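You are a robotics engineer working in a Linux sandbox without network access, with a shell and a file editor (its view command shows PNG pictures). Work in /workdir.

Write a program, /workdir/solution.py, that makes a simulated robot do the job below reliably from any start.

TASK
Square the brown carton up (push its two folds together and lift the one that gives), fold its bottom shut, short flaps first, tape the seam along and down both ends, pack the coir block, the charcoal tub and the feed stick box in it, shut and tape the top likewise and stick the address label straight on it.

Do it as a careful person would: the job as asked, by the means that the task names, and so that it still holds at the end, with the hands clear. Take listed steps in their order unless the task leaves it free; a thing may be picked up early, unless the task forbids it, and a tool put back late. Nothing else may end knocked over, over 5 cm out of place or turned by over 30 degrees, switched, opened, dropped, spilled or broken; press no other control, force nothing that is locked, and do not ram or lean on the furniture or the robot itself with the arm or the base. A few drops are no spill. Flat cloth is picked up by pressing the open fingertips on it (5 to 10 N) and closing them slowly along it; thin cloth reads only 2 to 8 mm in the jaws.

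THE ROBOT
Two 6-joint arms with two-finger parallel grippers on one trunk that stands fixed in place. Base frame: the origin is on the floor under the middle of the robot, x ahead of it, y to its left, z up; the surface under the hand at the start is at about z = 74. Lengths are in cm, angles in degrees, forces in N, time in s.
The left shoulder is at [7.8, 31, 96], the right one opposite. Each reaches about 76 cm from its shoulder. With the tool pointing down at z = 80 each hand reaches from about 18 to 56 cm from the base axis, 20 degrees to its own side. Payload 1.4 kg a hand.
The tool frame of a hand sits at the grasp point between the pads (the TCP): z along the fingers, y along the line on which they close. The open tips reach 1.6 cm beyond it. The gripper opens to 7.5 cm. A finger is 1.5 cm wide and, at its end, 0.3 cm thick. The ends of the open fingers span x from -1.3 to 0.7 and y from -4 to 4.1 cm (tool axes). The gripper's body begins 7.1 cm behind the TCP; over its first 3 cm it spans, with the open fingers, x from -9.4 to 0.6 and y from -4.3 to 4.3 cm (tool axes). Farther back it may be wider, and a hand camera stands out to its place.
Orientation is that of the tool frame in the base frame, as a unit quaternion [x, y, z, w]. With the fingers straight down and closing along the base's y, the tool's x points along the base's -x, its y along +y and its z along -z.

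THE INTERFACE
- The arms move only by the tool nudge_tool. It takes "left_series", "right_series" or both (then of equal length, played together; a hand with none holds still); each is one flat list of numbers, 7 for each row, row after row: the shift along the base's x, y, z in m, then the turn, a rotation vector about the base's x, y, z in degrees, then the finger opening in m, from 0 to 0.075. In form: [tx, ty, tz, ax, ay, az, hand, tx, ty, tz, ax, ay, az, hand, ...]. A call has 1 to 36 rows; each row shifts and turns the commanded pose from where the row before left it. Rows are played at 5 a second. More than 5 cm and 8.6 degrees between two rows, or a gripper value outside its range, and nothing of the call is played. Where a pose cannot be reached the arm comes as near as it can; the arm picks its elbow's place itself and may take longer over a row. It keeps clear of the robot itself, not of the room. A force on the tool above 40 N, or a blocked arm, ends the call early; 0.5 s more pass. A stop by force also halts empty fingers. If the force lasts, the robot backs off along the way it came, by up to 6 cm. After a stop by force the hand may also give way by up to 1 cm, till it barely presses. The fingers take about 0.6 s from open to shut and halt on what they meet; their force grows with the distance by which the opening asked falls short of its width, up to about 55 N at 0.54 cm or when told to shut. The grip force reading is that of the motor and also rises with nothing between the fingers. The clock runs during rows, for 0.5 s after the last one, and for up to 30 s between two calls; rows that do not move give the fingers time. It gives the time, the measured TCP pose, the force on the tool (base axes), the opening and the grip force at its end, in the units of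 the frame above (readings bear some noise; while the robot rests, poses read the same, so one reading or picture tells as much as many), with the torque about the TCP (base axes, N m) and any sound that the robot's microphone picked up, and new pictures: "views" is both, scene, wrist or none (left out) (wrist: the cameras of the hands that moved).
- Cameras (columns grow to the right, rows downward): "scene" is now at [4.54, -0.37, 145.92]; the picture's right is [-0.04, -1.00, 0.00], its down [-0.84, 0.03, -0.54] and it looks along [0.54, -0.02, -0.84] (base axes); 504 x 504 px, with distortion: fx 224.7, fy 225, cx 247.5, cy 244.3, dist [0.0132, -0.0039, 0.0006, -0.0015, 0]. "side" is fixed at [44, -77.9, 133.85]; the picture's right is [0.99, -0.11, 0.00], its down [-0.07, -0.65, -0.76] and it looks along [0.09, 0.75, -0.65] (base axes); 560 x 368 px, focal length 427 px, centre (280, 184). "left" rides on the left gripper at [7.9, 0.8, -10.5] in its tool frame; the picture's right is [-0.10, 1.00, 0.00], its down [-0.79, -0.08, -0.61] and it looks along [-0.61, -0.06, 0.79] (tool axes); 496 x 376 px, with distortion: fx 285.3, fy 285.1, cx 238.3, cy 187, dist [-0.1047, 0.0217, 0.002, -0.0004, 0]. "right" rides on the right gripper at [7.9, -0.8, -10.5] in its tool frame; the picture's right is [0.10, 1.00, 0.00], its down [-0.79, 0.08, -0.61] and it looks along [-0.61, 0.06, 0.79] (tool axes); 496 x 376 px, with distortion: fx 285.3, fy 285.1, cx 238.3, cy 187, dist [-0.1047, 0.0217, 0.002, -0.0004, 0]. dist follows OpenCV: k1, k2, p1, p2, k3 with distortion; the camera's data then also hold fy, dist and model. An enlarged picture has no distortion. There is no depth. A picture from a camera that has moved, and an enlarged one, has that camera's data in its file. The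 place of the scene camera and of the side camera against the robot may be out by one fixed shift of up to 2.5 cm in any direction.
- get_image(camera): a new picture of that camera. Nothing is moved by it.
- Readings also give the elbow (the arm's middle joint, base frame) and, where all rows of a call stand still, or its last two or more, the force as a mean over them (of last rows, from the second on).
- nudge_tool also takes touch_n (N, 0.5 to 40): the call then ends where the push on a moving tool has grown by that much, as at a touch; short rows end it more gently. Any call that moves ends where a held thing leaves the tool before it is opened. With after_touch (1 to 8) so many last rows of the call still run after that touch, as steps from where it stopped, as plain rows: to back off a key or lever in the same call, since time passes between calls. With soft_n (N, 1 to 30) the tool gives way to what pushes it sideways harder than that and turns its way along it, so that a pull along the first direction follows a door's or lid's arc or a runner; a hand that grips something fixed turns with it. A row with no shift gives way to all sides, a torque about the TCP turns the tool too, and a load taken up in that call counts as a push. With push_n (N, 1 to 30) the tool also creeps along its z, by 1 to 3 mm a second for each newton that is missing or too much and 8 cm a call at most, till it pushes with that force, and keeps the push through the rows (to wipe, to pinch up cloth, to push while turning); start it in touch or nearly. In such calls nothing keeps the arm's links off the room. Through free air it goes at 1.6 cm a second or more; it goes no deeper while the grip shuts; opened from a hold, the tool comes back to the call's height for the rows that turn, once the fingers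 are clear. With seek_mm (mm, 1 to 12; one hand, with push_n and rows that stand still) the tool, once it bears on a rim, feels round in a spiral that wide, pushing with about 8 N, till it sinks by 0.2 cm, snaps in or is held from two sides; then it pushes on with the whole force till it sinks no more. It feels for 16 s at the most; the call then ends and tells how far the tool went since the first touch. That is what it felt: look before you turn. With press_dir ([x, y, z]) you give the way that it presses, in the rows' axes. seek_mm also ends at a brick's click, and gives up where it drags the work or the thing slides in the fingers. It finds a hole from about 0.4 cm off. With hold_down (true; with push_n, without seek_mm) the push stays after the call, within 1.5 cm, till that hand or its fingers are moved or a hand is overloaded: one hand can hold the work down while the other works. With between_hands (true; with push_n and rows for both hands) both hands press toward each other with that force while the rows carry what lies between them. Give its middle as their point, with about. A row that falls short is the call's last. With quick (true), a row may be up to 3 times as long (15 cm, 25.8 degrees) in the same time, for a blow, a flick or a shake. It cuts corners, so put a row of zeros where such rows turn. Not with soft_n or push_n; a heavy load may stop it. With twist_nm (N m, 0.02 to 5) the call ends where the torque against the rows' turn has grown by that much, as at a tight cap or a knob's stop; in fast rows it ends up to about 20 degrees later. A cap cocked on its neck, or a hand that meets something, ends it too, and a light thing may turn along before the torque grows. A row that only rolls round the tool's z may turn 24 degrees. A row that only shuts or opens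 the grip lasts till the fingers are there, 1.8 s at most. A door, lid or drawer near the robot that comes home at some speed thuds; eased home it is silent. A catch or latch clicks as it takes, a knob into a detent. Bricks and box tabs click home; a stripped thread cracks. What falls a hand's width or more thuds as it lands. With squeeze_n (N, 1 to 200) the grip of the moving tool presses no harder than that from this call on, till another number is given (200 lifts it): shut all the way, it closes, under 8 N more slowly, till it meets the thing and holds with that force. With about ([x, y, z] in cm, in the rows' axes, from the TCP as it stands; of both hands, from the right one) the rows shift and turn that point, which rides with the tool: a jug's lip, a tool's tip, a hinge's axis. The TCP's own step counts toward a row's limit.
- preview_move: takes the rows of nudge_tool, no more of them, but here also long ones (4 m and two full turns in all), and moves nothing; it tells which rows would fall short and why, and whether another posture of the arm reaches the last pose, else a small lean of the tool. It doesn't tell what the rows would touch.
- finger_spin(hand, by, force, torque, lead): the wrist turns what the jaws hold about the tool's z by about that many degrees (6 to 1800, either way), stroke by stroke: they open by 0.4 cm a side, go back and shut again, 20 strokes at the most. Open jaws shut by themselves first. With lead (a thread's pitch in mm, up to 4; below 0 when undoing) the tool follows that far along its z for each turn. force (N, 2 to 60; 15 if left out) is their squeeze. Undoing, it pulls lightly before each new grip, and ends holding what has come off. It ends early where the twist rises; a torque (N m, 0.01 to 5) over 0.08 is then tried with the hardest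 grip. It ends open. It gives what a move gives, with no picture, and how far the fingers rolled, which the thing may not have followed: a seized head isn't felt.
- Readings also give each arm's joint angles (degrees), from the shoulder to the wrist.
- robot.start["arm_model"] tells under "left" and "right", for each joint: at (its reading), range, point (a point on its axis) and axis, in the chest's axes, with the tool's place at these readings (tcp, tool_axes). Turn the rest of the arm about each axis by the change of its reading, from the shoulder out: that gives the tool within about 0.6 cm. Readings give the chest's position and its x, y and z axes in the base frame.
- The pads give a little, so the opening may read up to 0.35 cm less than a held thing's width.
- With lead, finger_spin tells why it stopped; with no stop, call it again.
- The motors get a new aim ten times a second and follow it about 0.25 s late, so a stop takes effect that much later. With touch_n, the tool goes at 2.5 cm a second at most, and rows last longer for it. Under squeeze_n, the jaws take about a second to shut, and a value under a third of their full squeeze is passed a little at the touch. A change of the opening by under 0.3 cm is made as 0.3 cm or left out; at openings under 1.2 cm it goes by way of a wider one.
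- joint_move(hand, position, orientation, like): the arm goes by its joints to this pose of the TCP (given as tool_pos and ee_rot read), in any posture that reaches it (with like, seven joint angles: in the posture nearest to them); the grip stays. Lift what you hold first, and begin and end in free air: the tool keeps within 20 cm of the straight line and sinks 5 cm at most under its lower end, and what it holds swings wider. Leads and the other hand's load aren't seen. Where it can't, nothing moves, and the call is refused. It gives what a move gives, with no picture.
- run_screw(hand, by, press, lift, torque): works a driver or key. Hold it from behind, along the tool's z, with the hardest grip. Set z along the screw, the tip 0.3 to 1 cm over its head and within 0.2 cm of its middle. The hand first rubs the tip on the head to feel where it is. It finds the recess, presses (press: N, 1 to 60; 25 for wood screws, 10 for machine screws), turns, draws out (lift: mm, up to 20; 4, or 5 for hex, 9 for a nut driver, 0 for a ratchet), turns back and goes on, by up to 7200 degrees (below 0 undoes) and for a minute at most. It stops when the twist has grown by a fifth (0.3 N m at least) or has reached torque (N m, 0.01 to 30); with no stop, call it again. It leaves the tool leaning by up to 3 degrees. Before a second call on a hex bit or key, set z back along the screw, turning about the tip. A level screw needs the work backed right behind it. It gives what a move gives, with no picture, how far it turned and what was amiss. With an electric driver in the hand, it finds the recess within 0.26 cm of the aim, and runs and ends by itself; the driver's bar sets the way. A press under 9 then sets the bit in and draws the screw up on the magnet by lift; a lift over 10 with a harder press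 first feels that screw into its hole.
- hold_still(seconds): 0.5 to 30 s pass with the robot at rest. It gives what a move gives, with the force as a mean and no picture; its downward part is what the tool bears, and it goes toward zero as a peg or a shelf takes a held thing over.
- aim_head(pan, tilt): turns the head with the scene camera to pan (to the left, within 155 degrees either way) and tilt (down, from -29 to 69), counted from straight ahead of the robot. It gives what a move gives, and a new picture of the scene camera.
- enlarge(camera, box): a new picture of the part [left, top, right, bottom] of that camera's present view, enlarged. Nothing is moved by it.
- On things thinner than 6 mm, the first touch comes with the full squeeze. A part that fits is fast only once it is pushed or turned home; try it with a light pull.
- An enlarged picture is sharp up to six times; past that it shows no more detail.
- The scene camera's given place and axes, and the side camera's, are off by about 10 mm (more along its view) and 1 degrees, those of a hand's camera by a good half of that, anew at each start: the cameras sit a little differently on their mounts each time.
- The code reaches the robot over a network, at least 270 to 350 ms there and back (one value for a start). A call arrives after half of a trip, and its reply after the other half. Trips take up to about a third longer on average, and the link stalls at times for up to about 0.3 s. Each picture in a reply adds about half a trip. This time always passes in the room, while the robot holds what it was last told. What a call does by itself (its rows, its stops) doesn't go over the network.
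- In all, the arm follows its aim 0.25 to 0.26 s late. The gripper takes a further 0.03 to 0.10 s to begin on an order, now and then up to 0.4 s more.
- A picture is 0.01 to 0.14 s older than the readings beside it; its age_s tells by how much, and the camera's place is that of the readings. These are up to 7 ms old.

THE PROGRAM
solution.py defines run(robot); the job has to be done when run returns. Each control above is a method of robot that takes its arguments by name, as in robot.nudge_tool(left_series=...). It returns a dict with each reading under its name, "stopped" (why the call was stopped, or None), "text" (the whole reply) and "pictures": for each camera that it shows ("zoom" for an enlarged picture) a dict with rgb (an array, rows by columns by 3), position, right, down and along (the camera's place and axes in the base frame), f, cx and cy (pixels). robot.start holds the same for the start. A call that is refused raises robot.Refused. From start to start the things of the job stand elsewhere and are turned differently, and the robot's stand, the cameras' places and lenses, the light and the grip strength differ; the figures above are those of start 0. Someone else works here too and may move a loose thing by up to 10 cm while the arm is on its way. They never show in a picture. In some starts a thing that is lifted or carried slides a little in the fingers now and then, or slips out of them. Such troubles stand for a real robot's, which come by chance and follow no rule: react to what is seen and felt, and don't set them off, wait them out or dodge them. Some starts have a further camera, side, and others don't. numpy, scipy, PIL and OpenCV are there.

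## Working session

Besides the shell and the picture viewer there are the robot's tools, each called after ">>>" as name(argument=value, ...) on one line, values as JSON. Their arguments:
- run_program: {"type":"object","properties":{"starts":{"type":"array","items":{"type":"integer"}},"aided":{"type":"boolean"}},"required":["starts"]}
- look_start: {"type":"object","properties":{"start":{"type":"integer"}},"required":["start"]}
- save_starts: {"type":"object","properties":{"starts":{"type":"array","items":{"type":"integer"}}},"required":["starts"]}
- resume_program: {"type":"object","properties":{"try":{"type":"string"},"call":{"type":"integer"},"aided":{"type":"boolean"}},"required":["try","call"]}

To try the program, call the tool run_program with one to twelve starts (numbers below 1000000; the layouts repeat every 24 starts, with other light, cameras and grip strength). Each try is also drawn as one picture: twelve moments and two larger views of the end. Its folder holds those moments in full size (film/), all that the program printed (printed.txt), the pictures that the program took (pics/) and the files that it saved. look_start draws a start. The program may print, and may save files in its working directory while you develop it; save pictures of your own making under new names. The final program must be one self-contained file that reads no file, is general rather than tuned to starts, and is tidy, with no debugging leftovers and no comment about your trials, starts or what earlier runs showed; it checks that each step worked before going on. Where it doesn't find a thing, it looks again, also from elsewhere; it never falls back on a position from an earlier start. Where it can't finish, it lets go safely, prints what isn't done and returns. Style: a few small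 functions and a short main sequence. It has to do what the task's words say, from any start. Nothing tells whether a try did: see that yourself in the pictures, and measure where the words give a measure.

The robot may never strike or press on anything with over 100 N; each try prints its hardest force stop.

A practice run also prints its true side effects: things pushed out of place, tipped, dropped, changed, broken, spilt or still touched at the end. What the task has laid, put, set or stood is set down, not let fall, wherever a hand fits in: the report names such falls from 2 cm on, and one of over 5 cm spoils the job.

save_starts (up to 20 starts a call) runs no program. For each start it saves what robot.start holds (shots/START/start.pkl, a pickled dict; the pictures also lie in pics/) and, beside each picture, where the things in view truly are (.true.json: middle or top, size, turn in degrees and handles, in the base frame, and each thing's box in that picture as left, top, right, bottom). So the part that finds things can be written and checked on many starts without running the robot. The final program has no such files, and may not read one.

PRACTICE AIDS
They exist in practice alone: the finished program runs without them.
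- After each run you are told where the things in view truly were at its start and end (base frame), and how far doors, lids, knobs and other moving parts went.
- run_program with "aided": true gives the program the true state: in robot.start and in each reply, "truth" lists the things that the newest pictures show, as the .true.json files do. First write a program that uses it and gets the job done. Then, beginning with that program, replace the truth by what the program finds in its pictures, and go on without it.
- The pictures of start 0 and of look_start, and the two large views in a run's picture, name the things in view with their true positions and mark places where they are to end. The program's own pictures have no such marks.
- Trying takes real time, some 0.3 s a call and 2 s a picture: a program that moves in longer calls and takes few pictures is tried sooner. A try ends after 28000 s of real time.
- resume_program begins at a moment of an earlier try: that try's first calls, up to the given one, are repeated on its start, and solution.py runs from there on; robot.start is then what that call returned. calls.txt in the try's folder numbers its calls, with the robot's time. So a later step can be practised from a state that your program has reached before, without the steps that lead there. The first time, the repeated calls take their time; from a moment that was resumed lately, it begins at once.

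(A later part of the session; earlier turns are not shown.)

View /workdir/tmp/b.png

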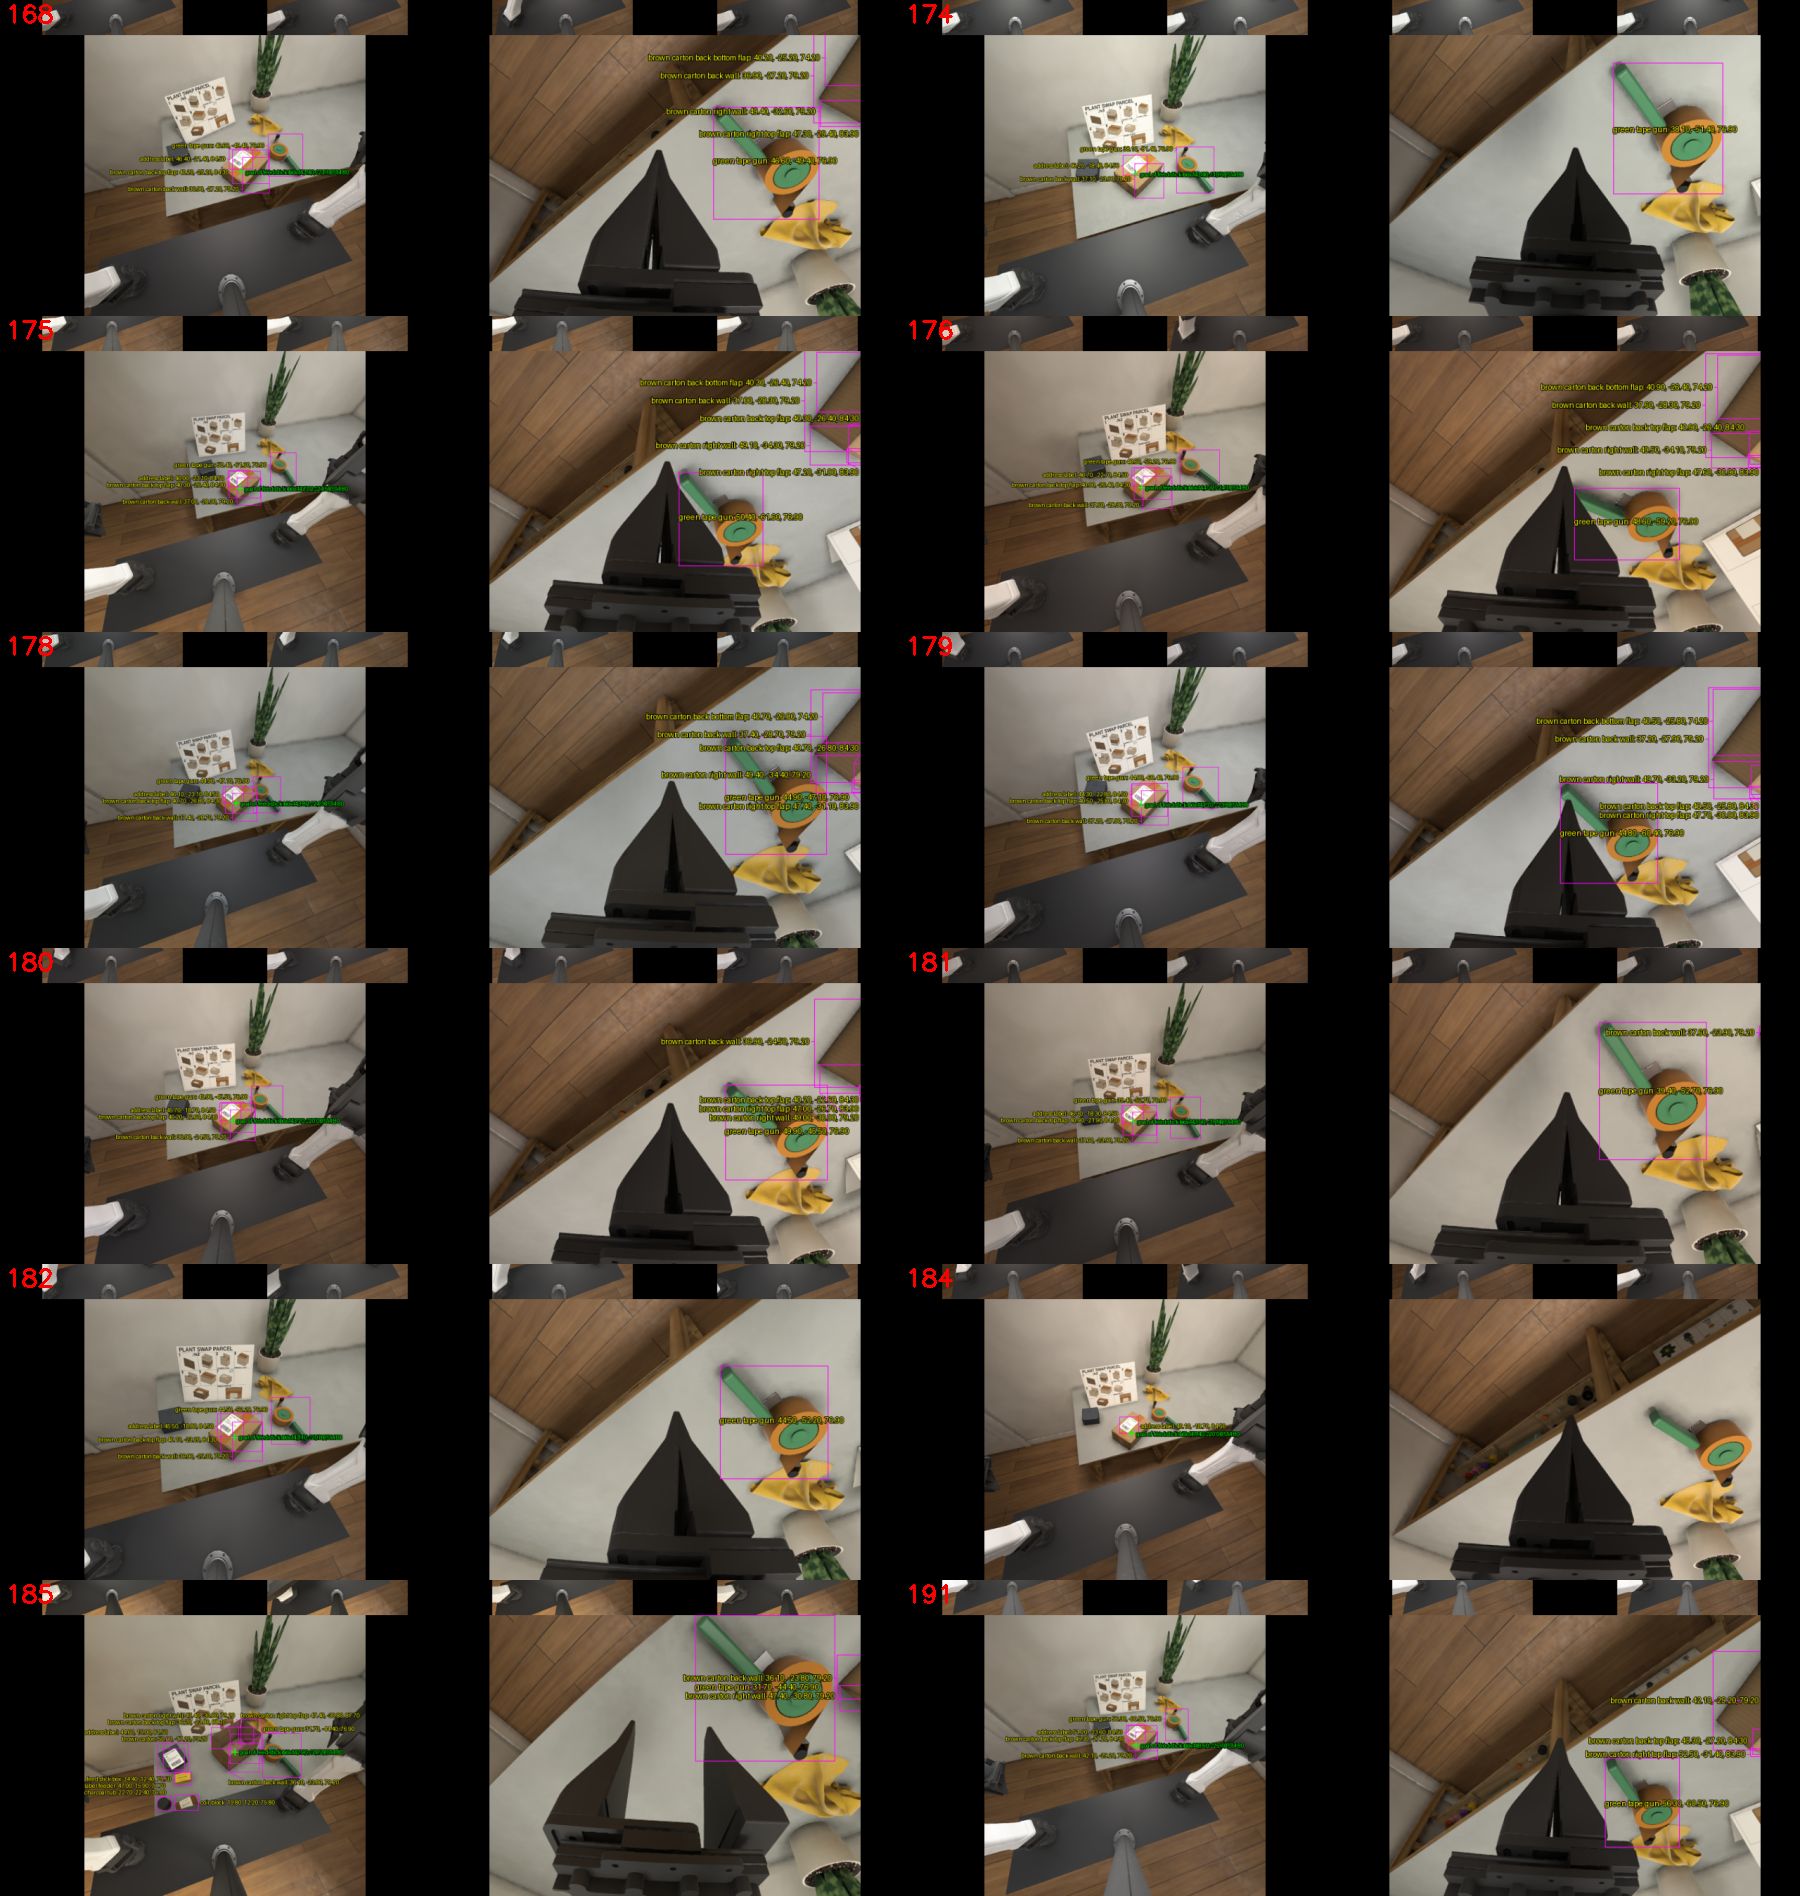

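```bash
cd /workdir && grep -n -i "tail\|def check_tape\|def tape_" solution.py | head -50; python - <<'E'
import glob,cv2,numpy as np,os
d='runs/097_start180'
fs=sorted(glob.glob(d+'/pics/*.png'),key=lambda f:int(os.path.basename(f).split('_')[0]))[-36:]
ims=[]
for f in fs:
    im=cv2.resize(cv2.imread(f),(300,280),interpolation=cv2.INTER_AREA); cv2.putText(im,os.path.basename(f),(5,18),0,0.6,(0,0,255),2); ims.append(im)
cv2.imwrite('tmp/c.png',np.vstack([np.hstack(ims[k:k+6]) for k in range(0,36,6)]))
E
```

```text
2170:def tape_shows(job, seam):
2173:    tail = np.array([(0, LENGTH / 2 + CARD, -depth) for depth in np.arange(1.5, 4.1, 0.5)])
2183:    return all((unlike_card(top) > 0.12) | dazzling), unlike_card(tail).mean() > 0.08
2186:def tape_seam(job, end):
2203:    tail_heard = strip.down_last_wall()
2209:    top_seen, tail_seen = tape_shows(job, seam_frame(job.carton, end))
2210:    job.strips_heard[end] += "snap" not in sounds and tail_heard
2211:    if job.strips_heard[end] < 2 and ("snap" in sounds or not top_seen or not (tail_seen or tail_heard)):
```

View /workdir/tmp/c.png

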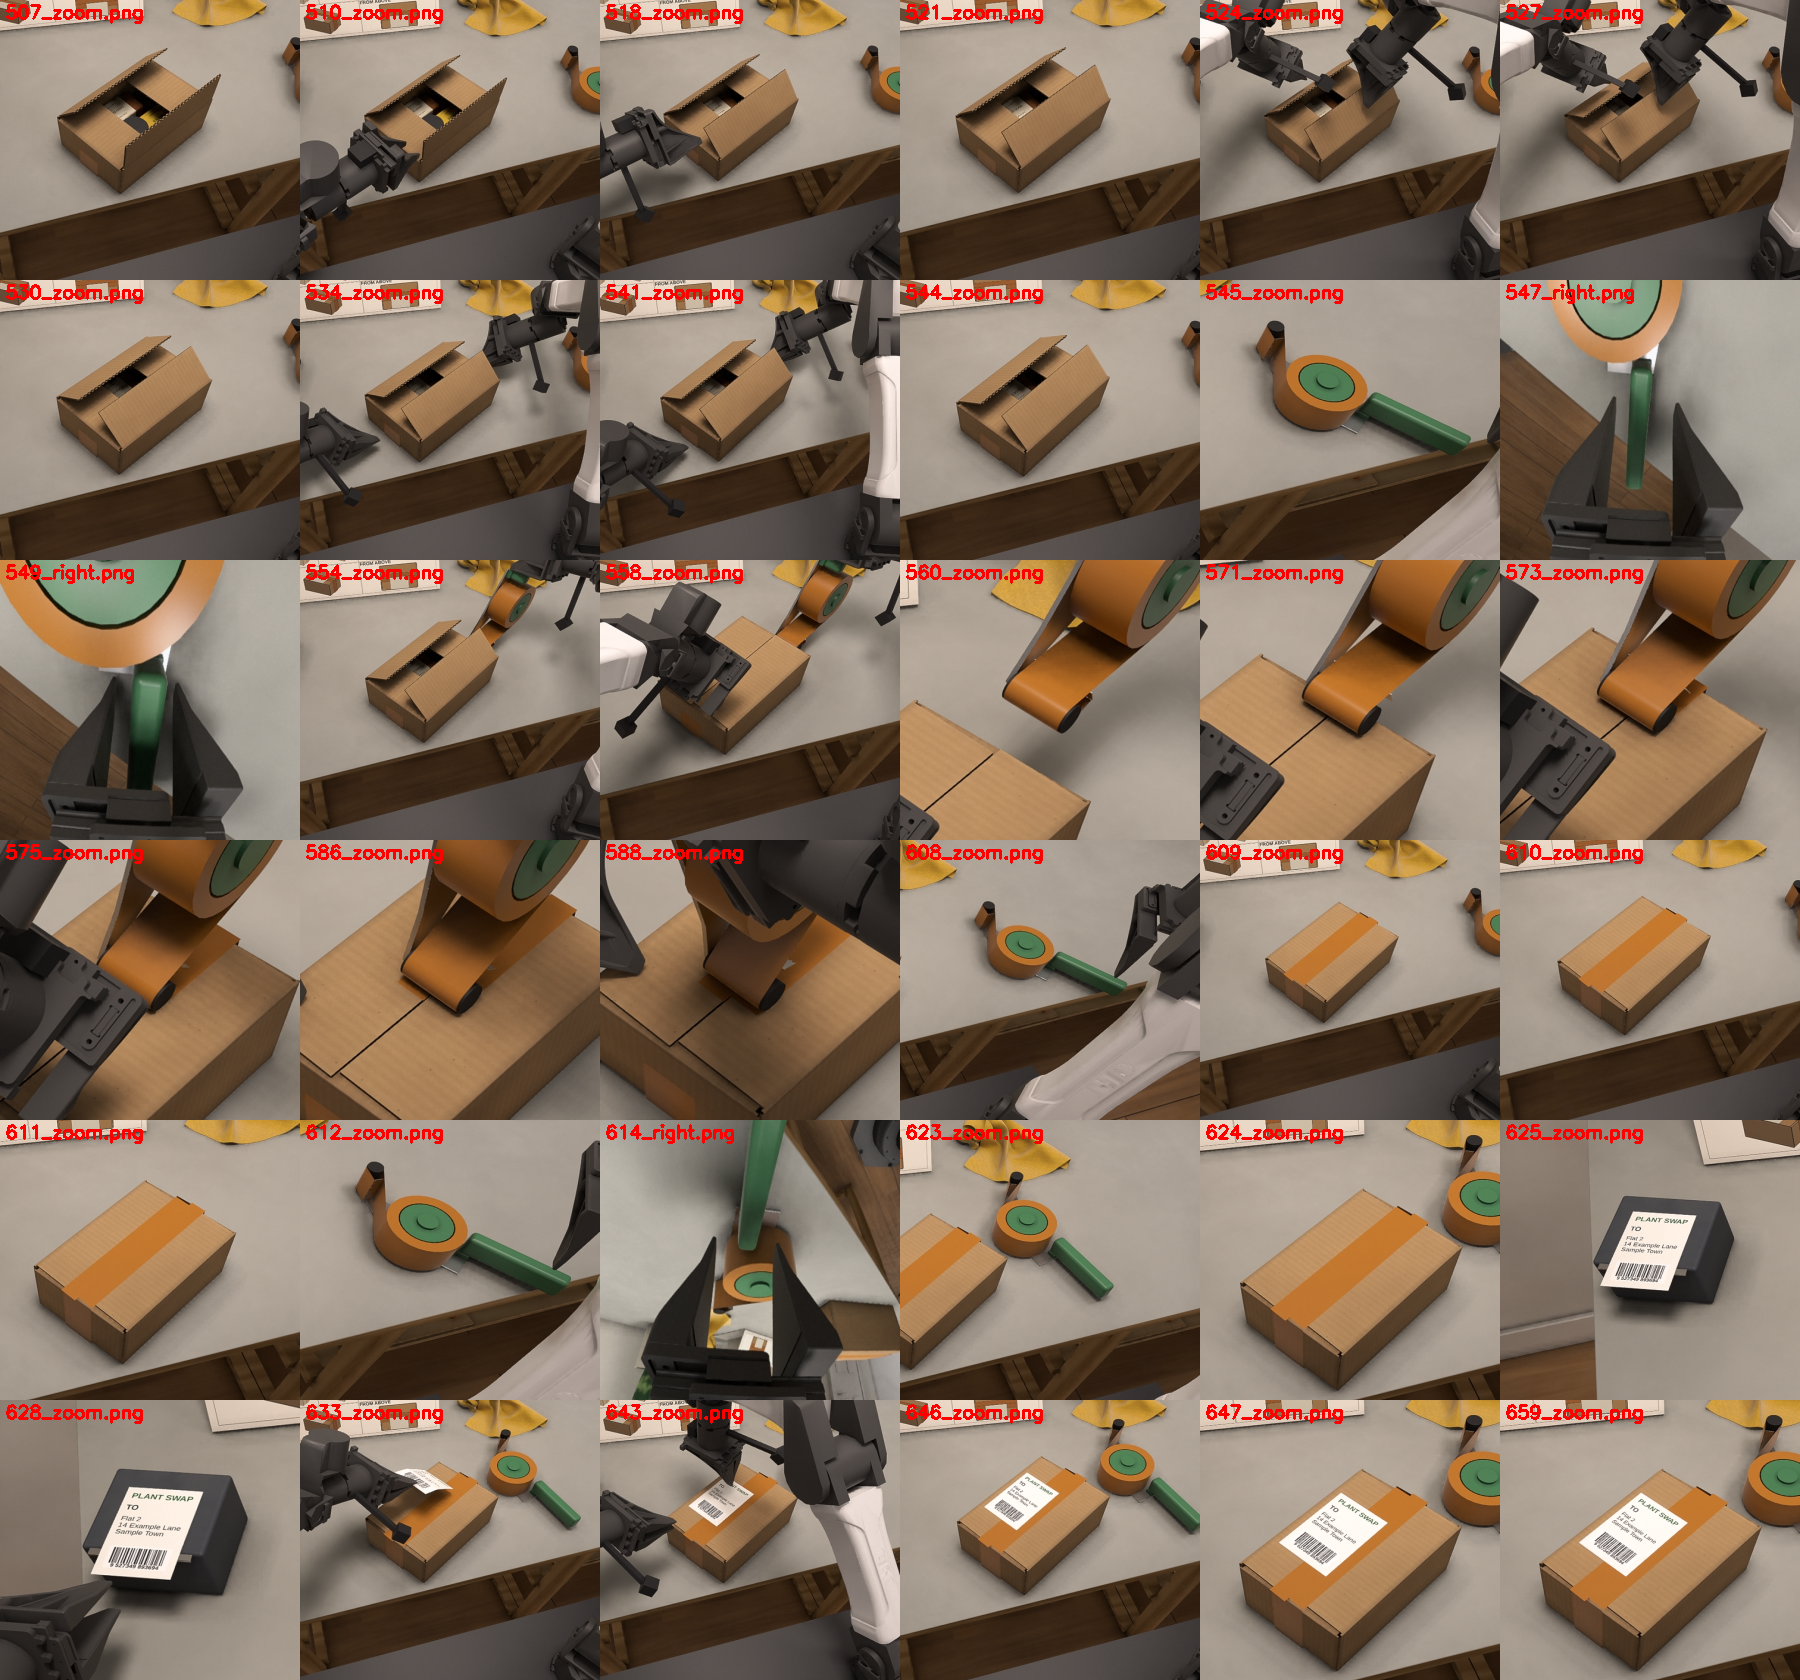

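```bash
cd /workdir && cmp solution.py runs/097_start191/solution.py && echo "same as tried" && python -m py_compile solution.py && echo compiles
```

```text
same as tried
compiles
```

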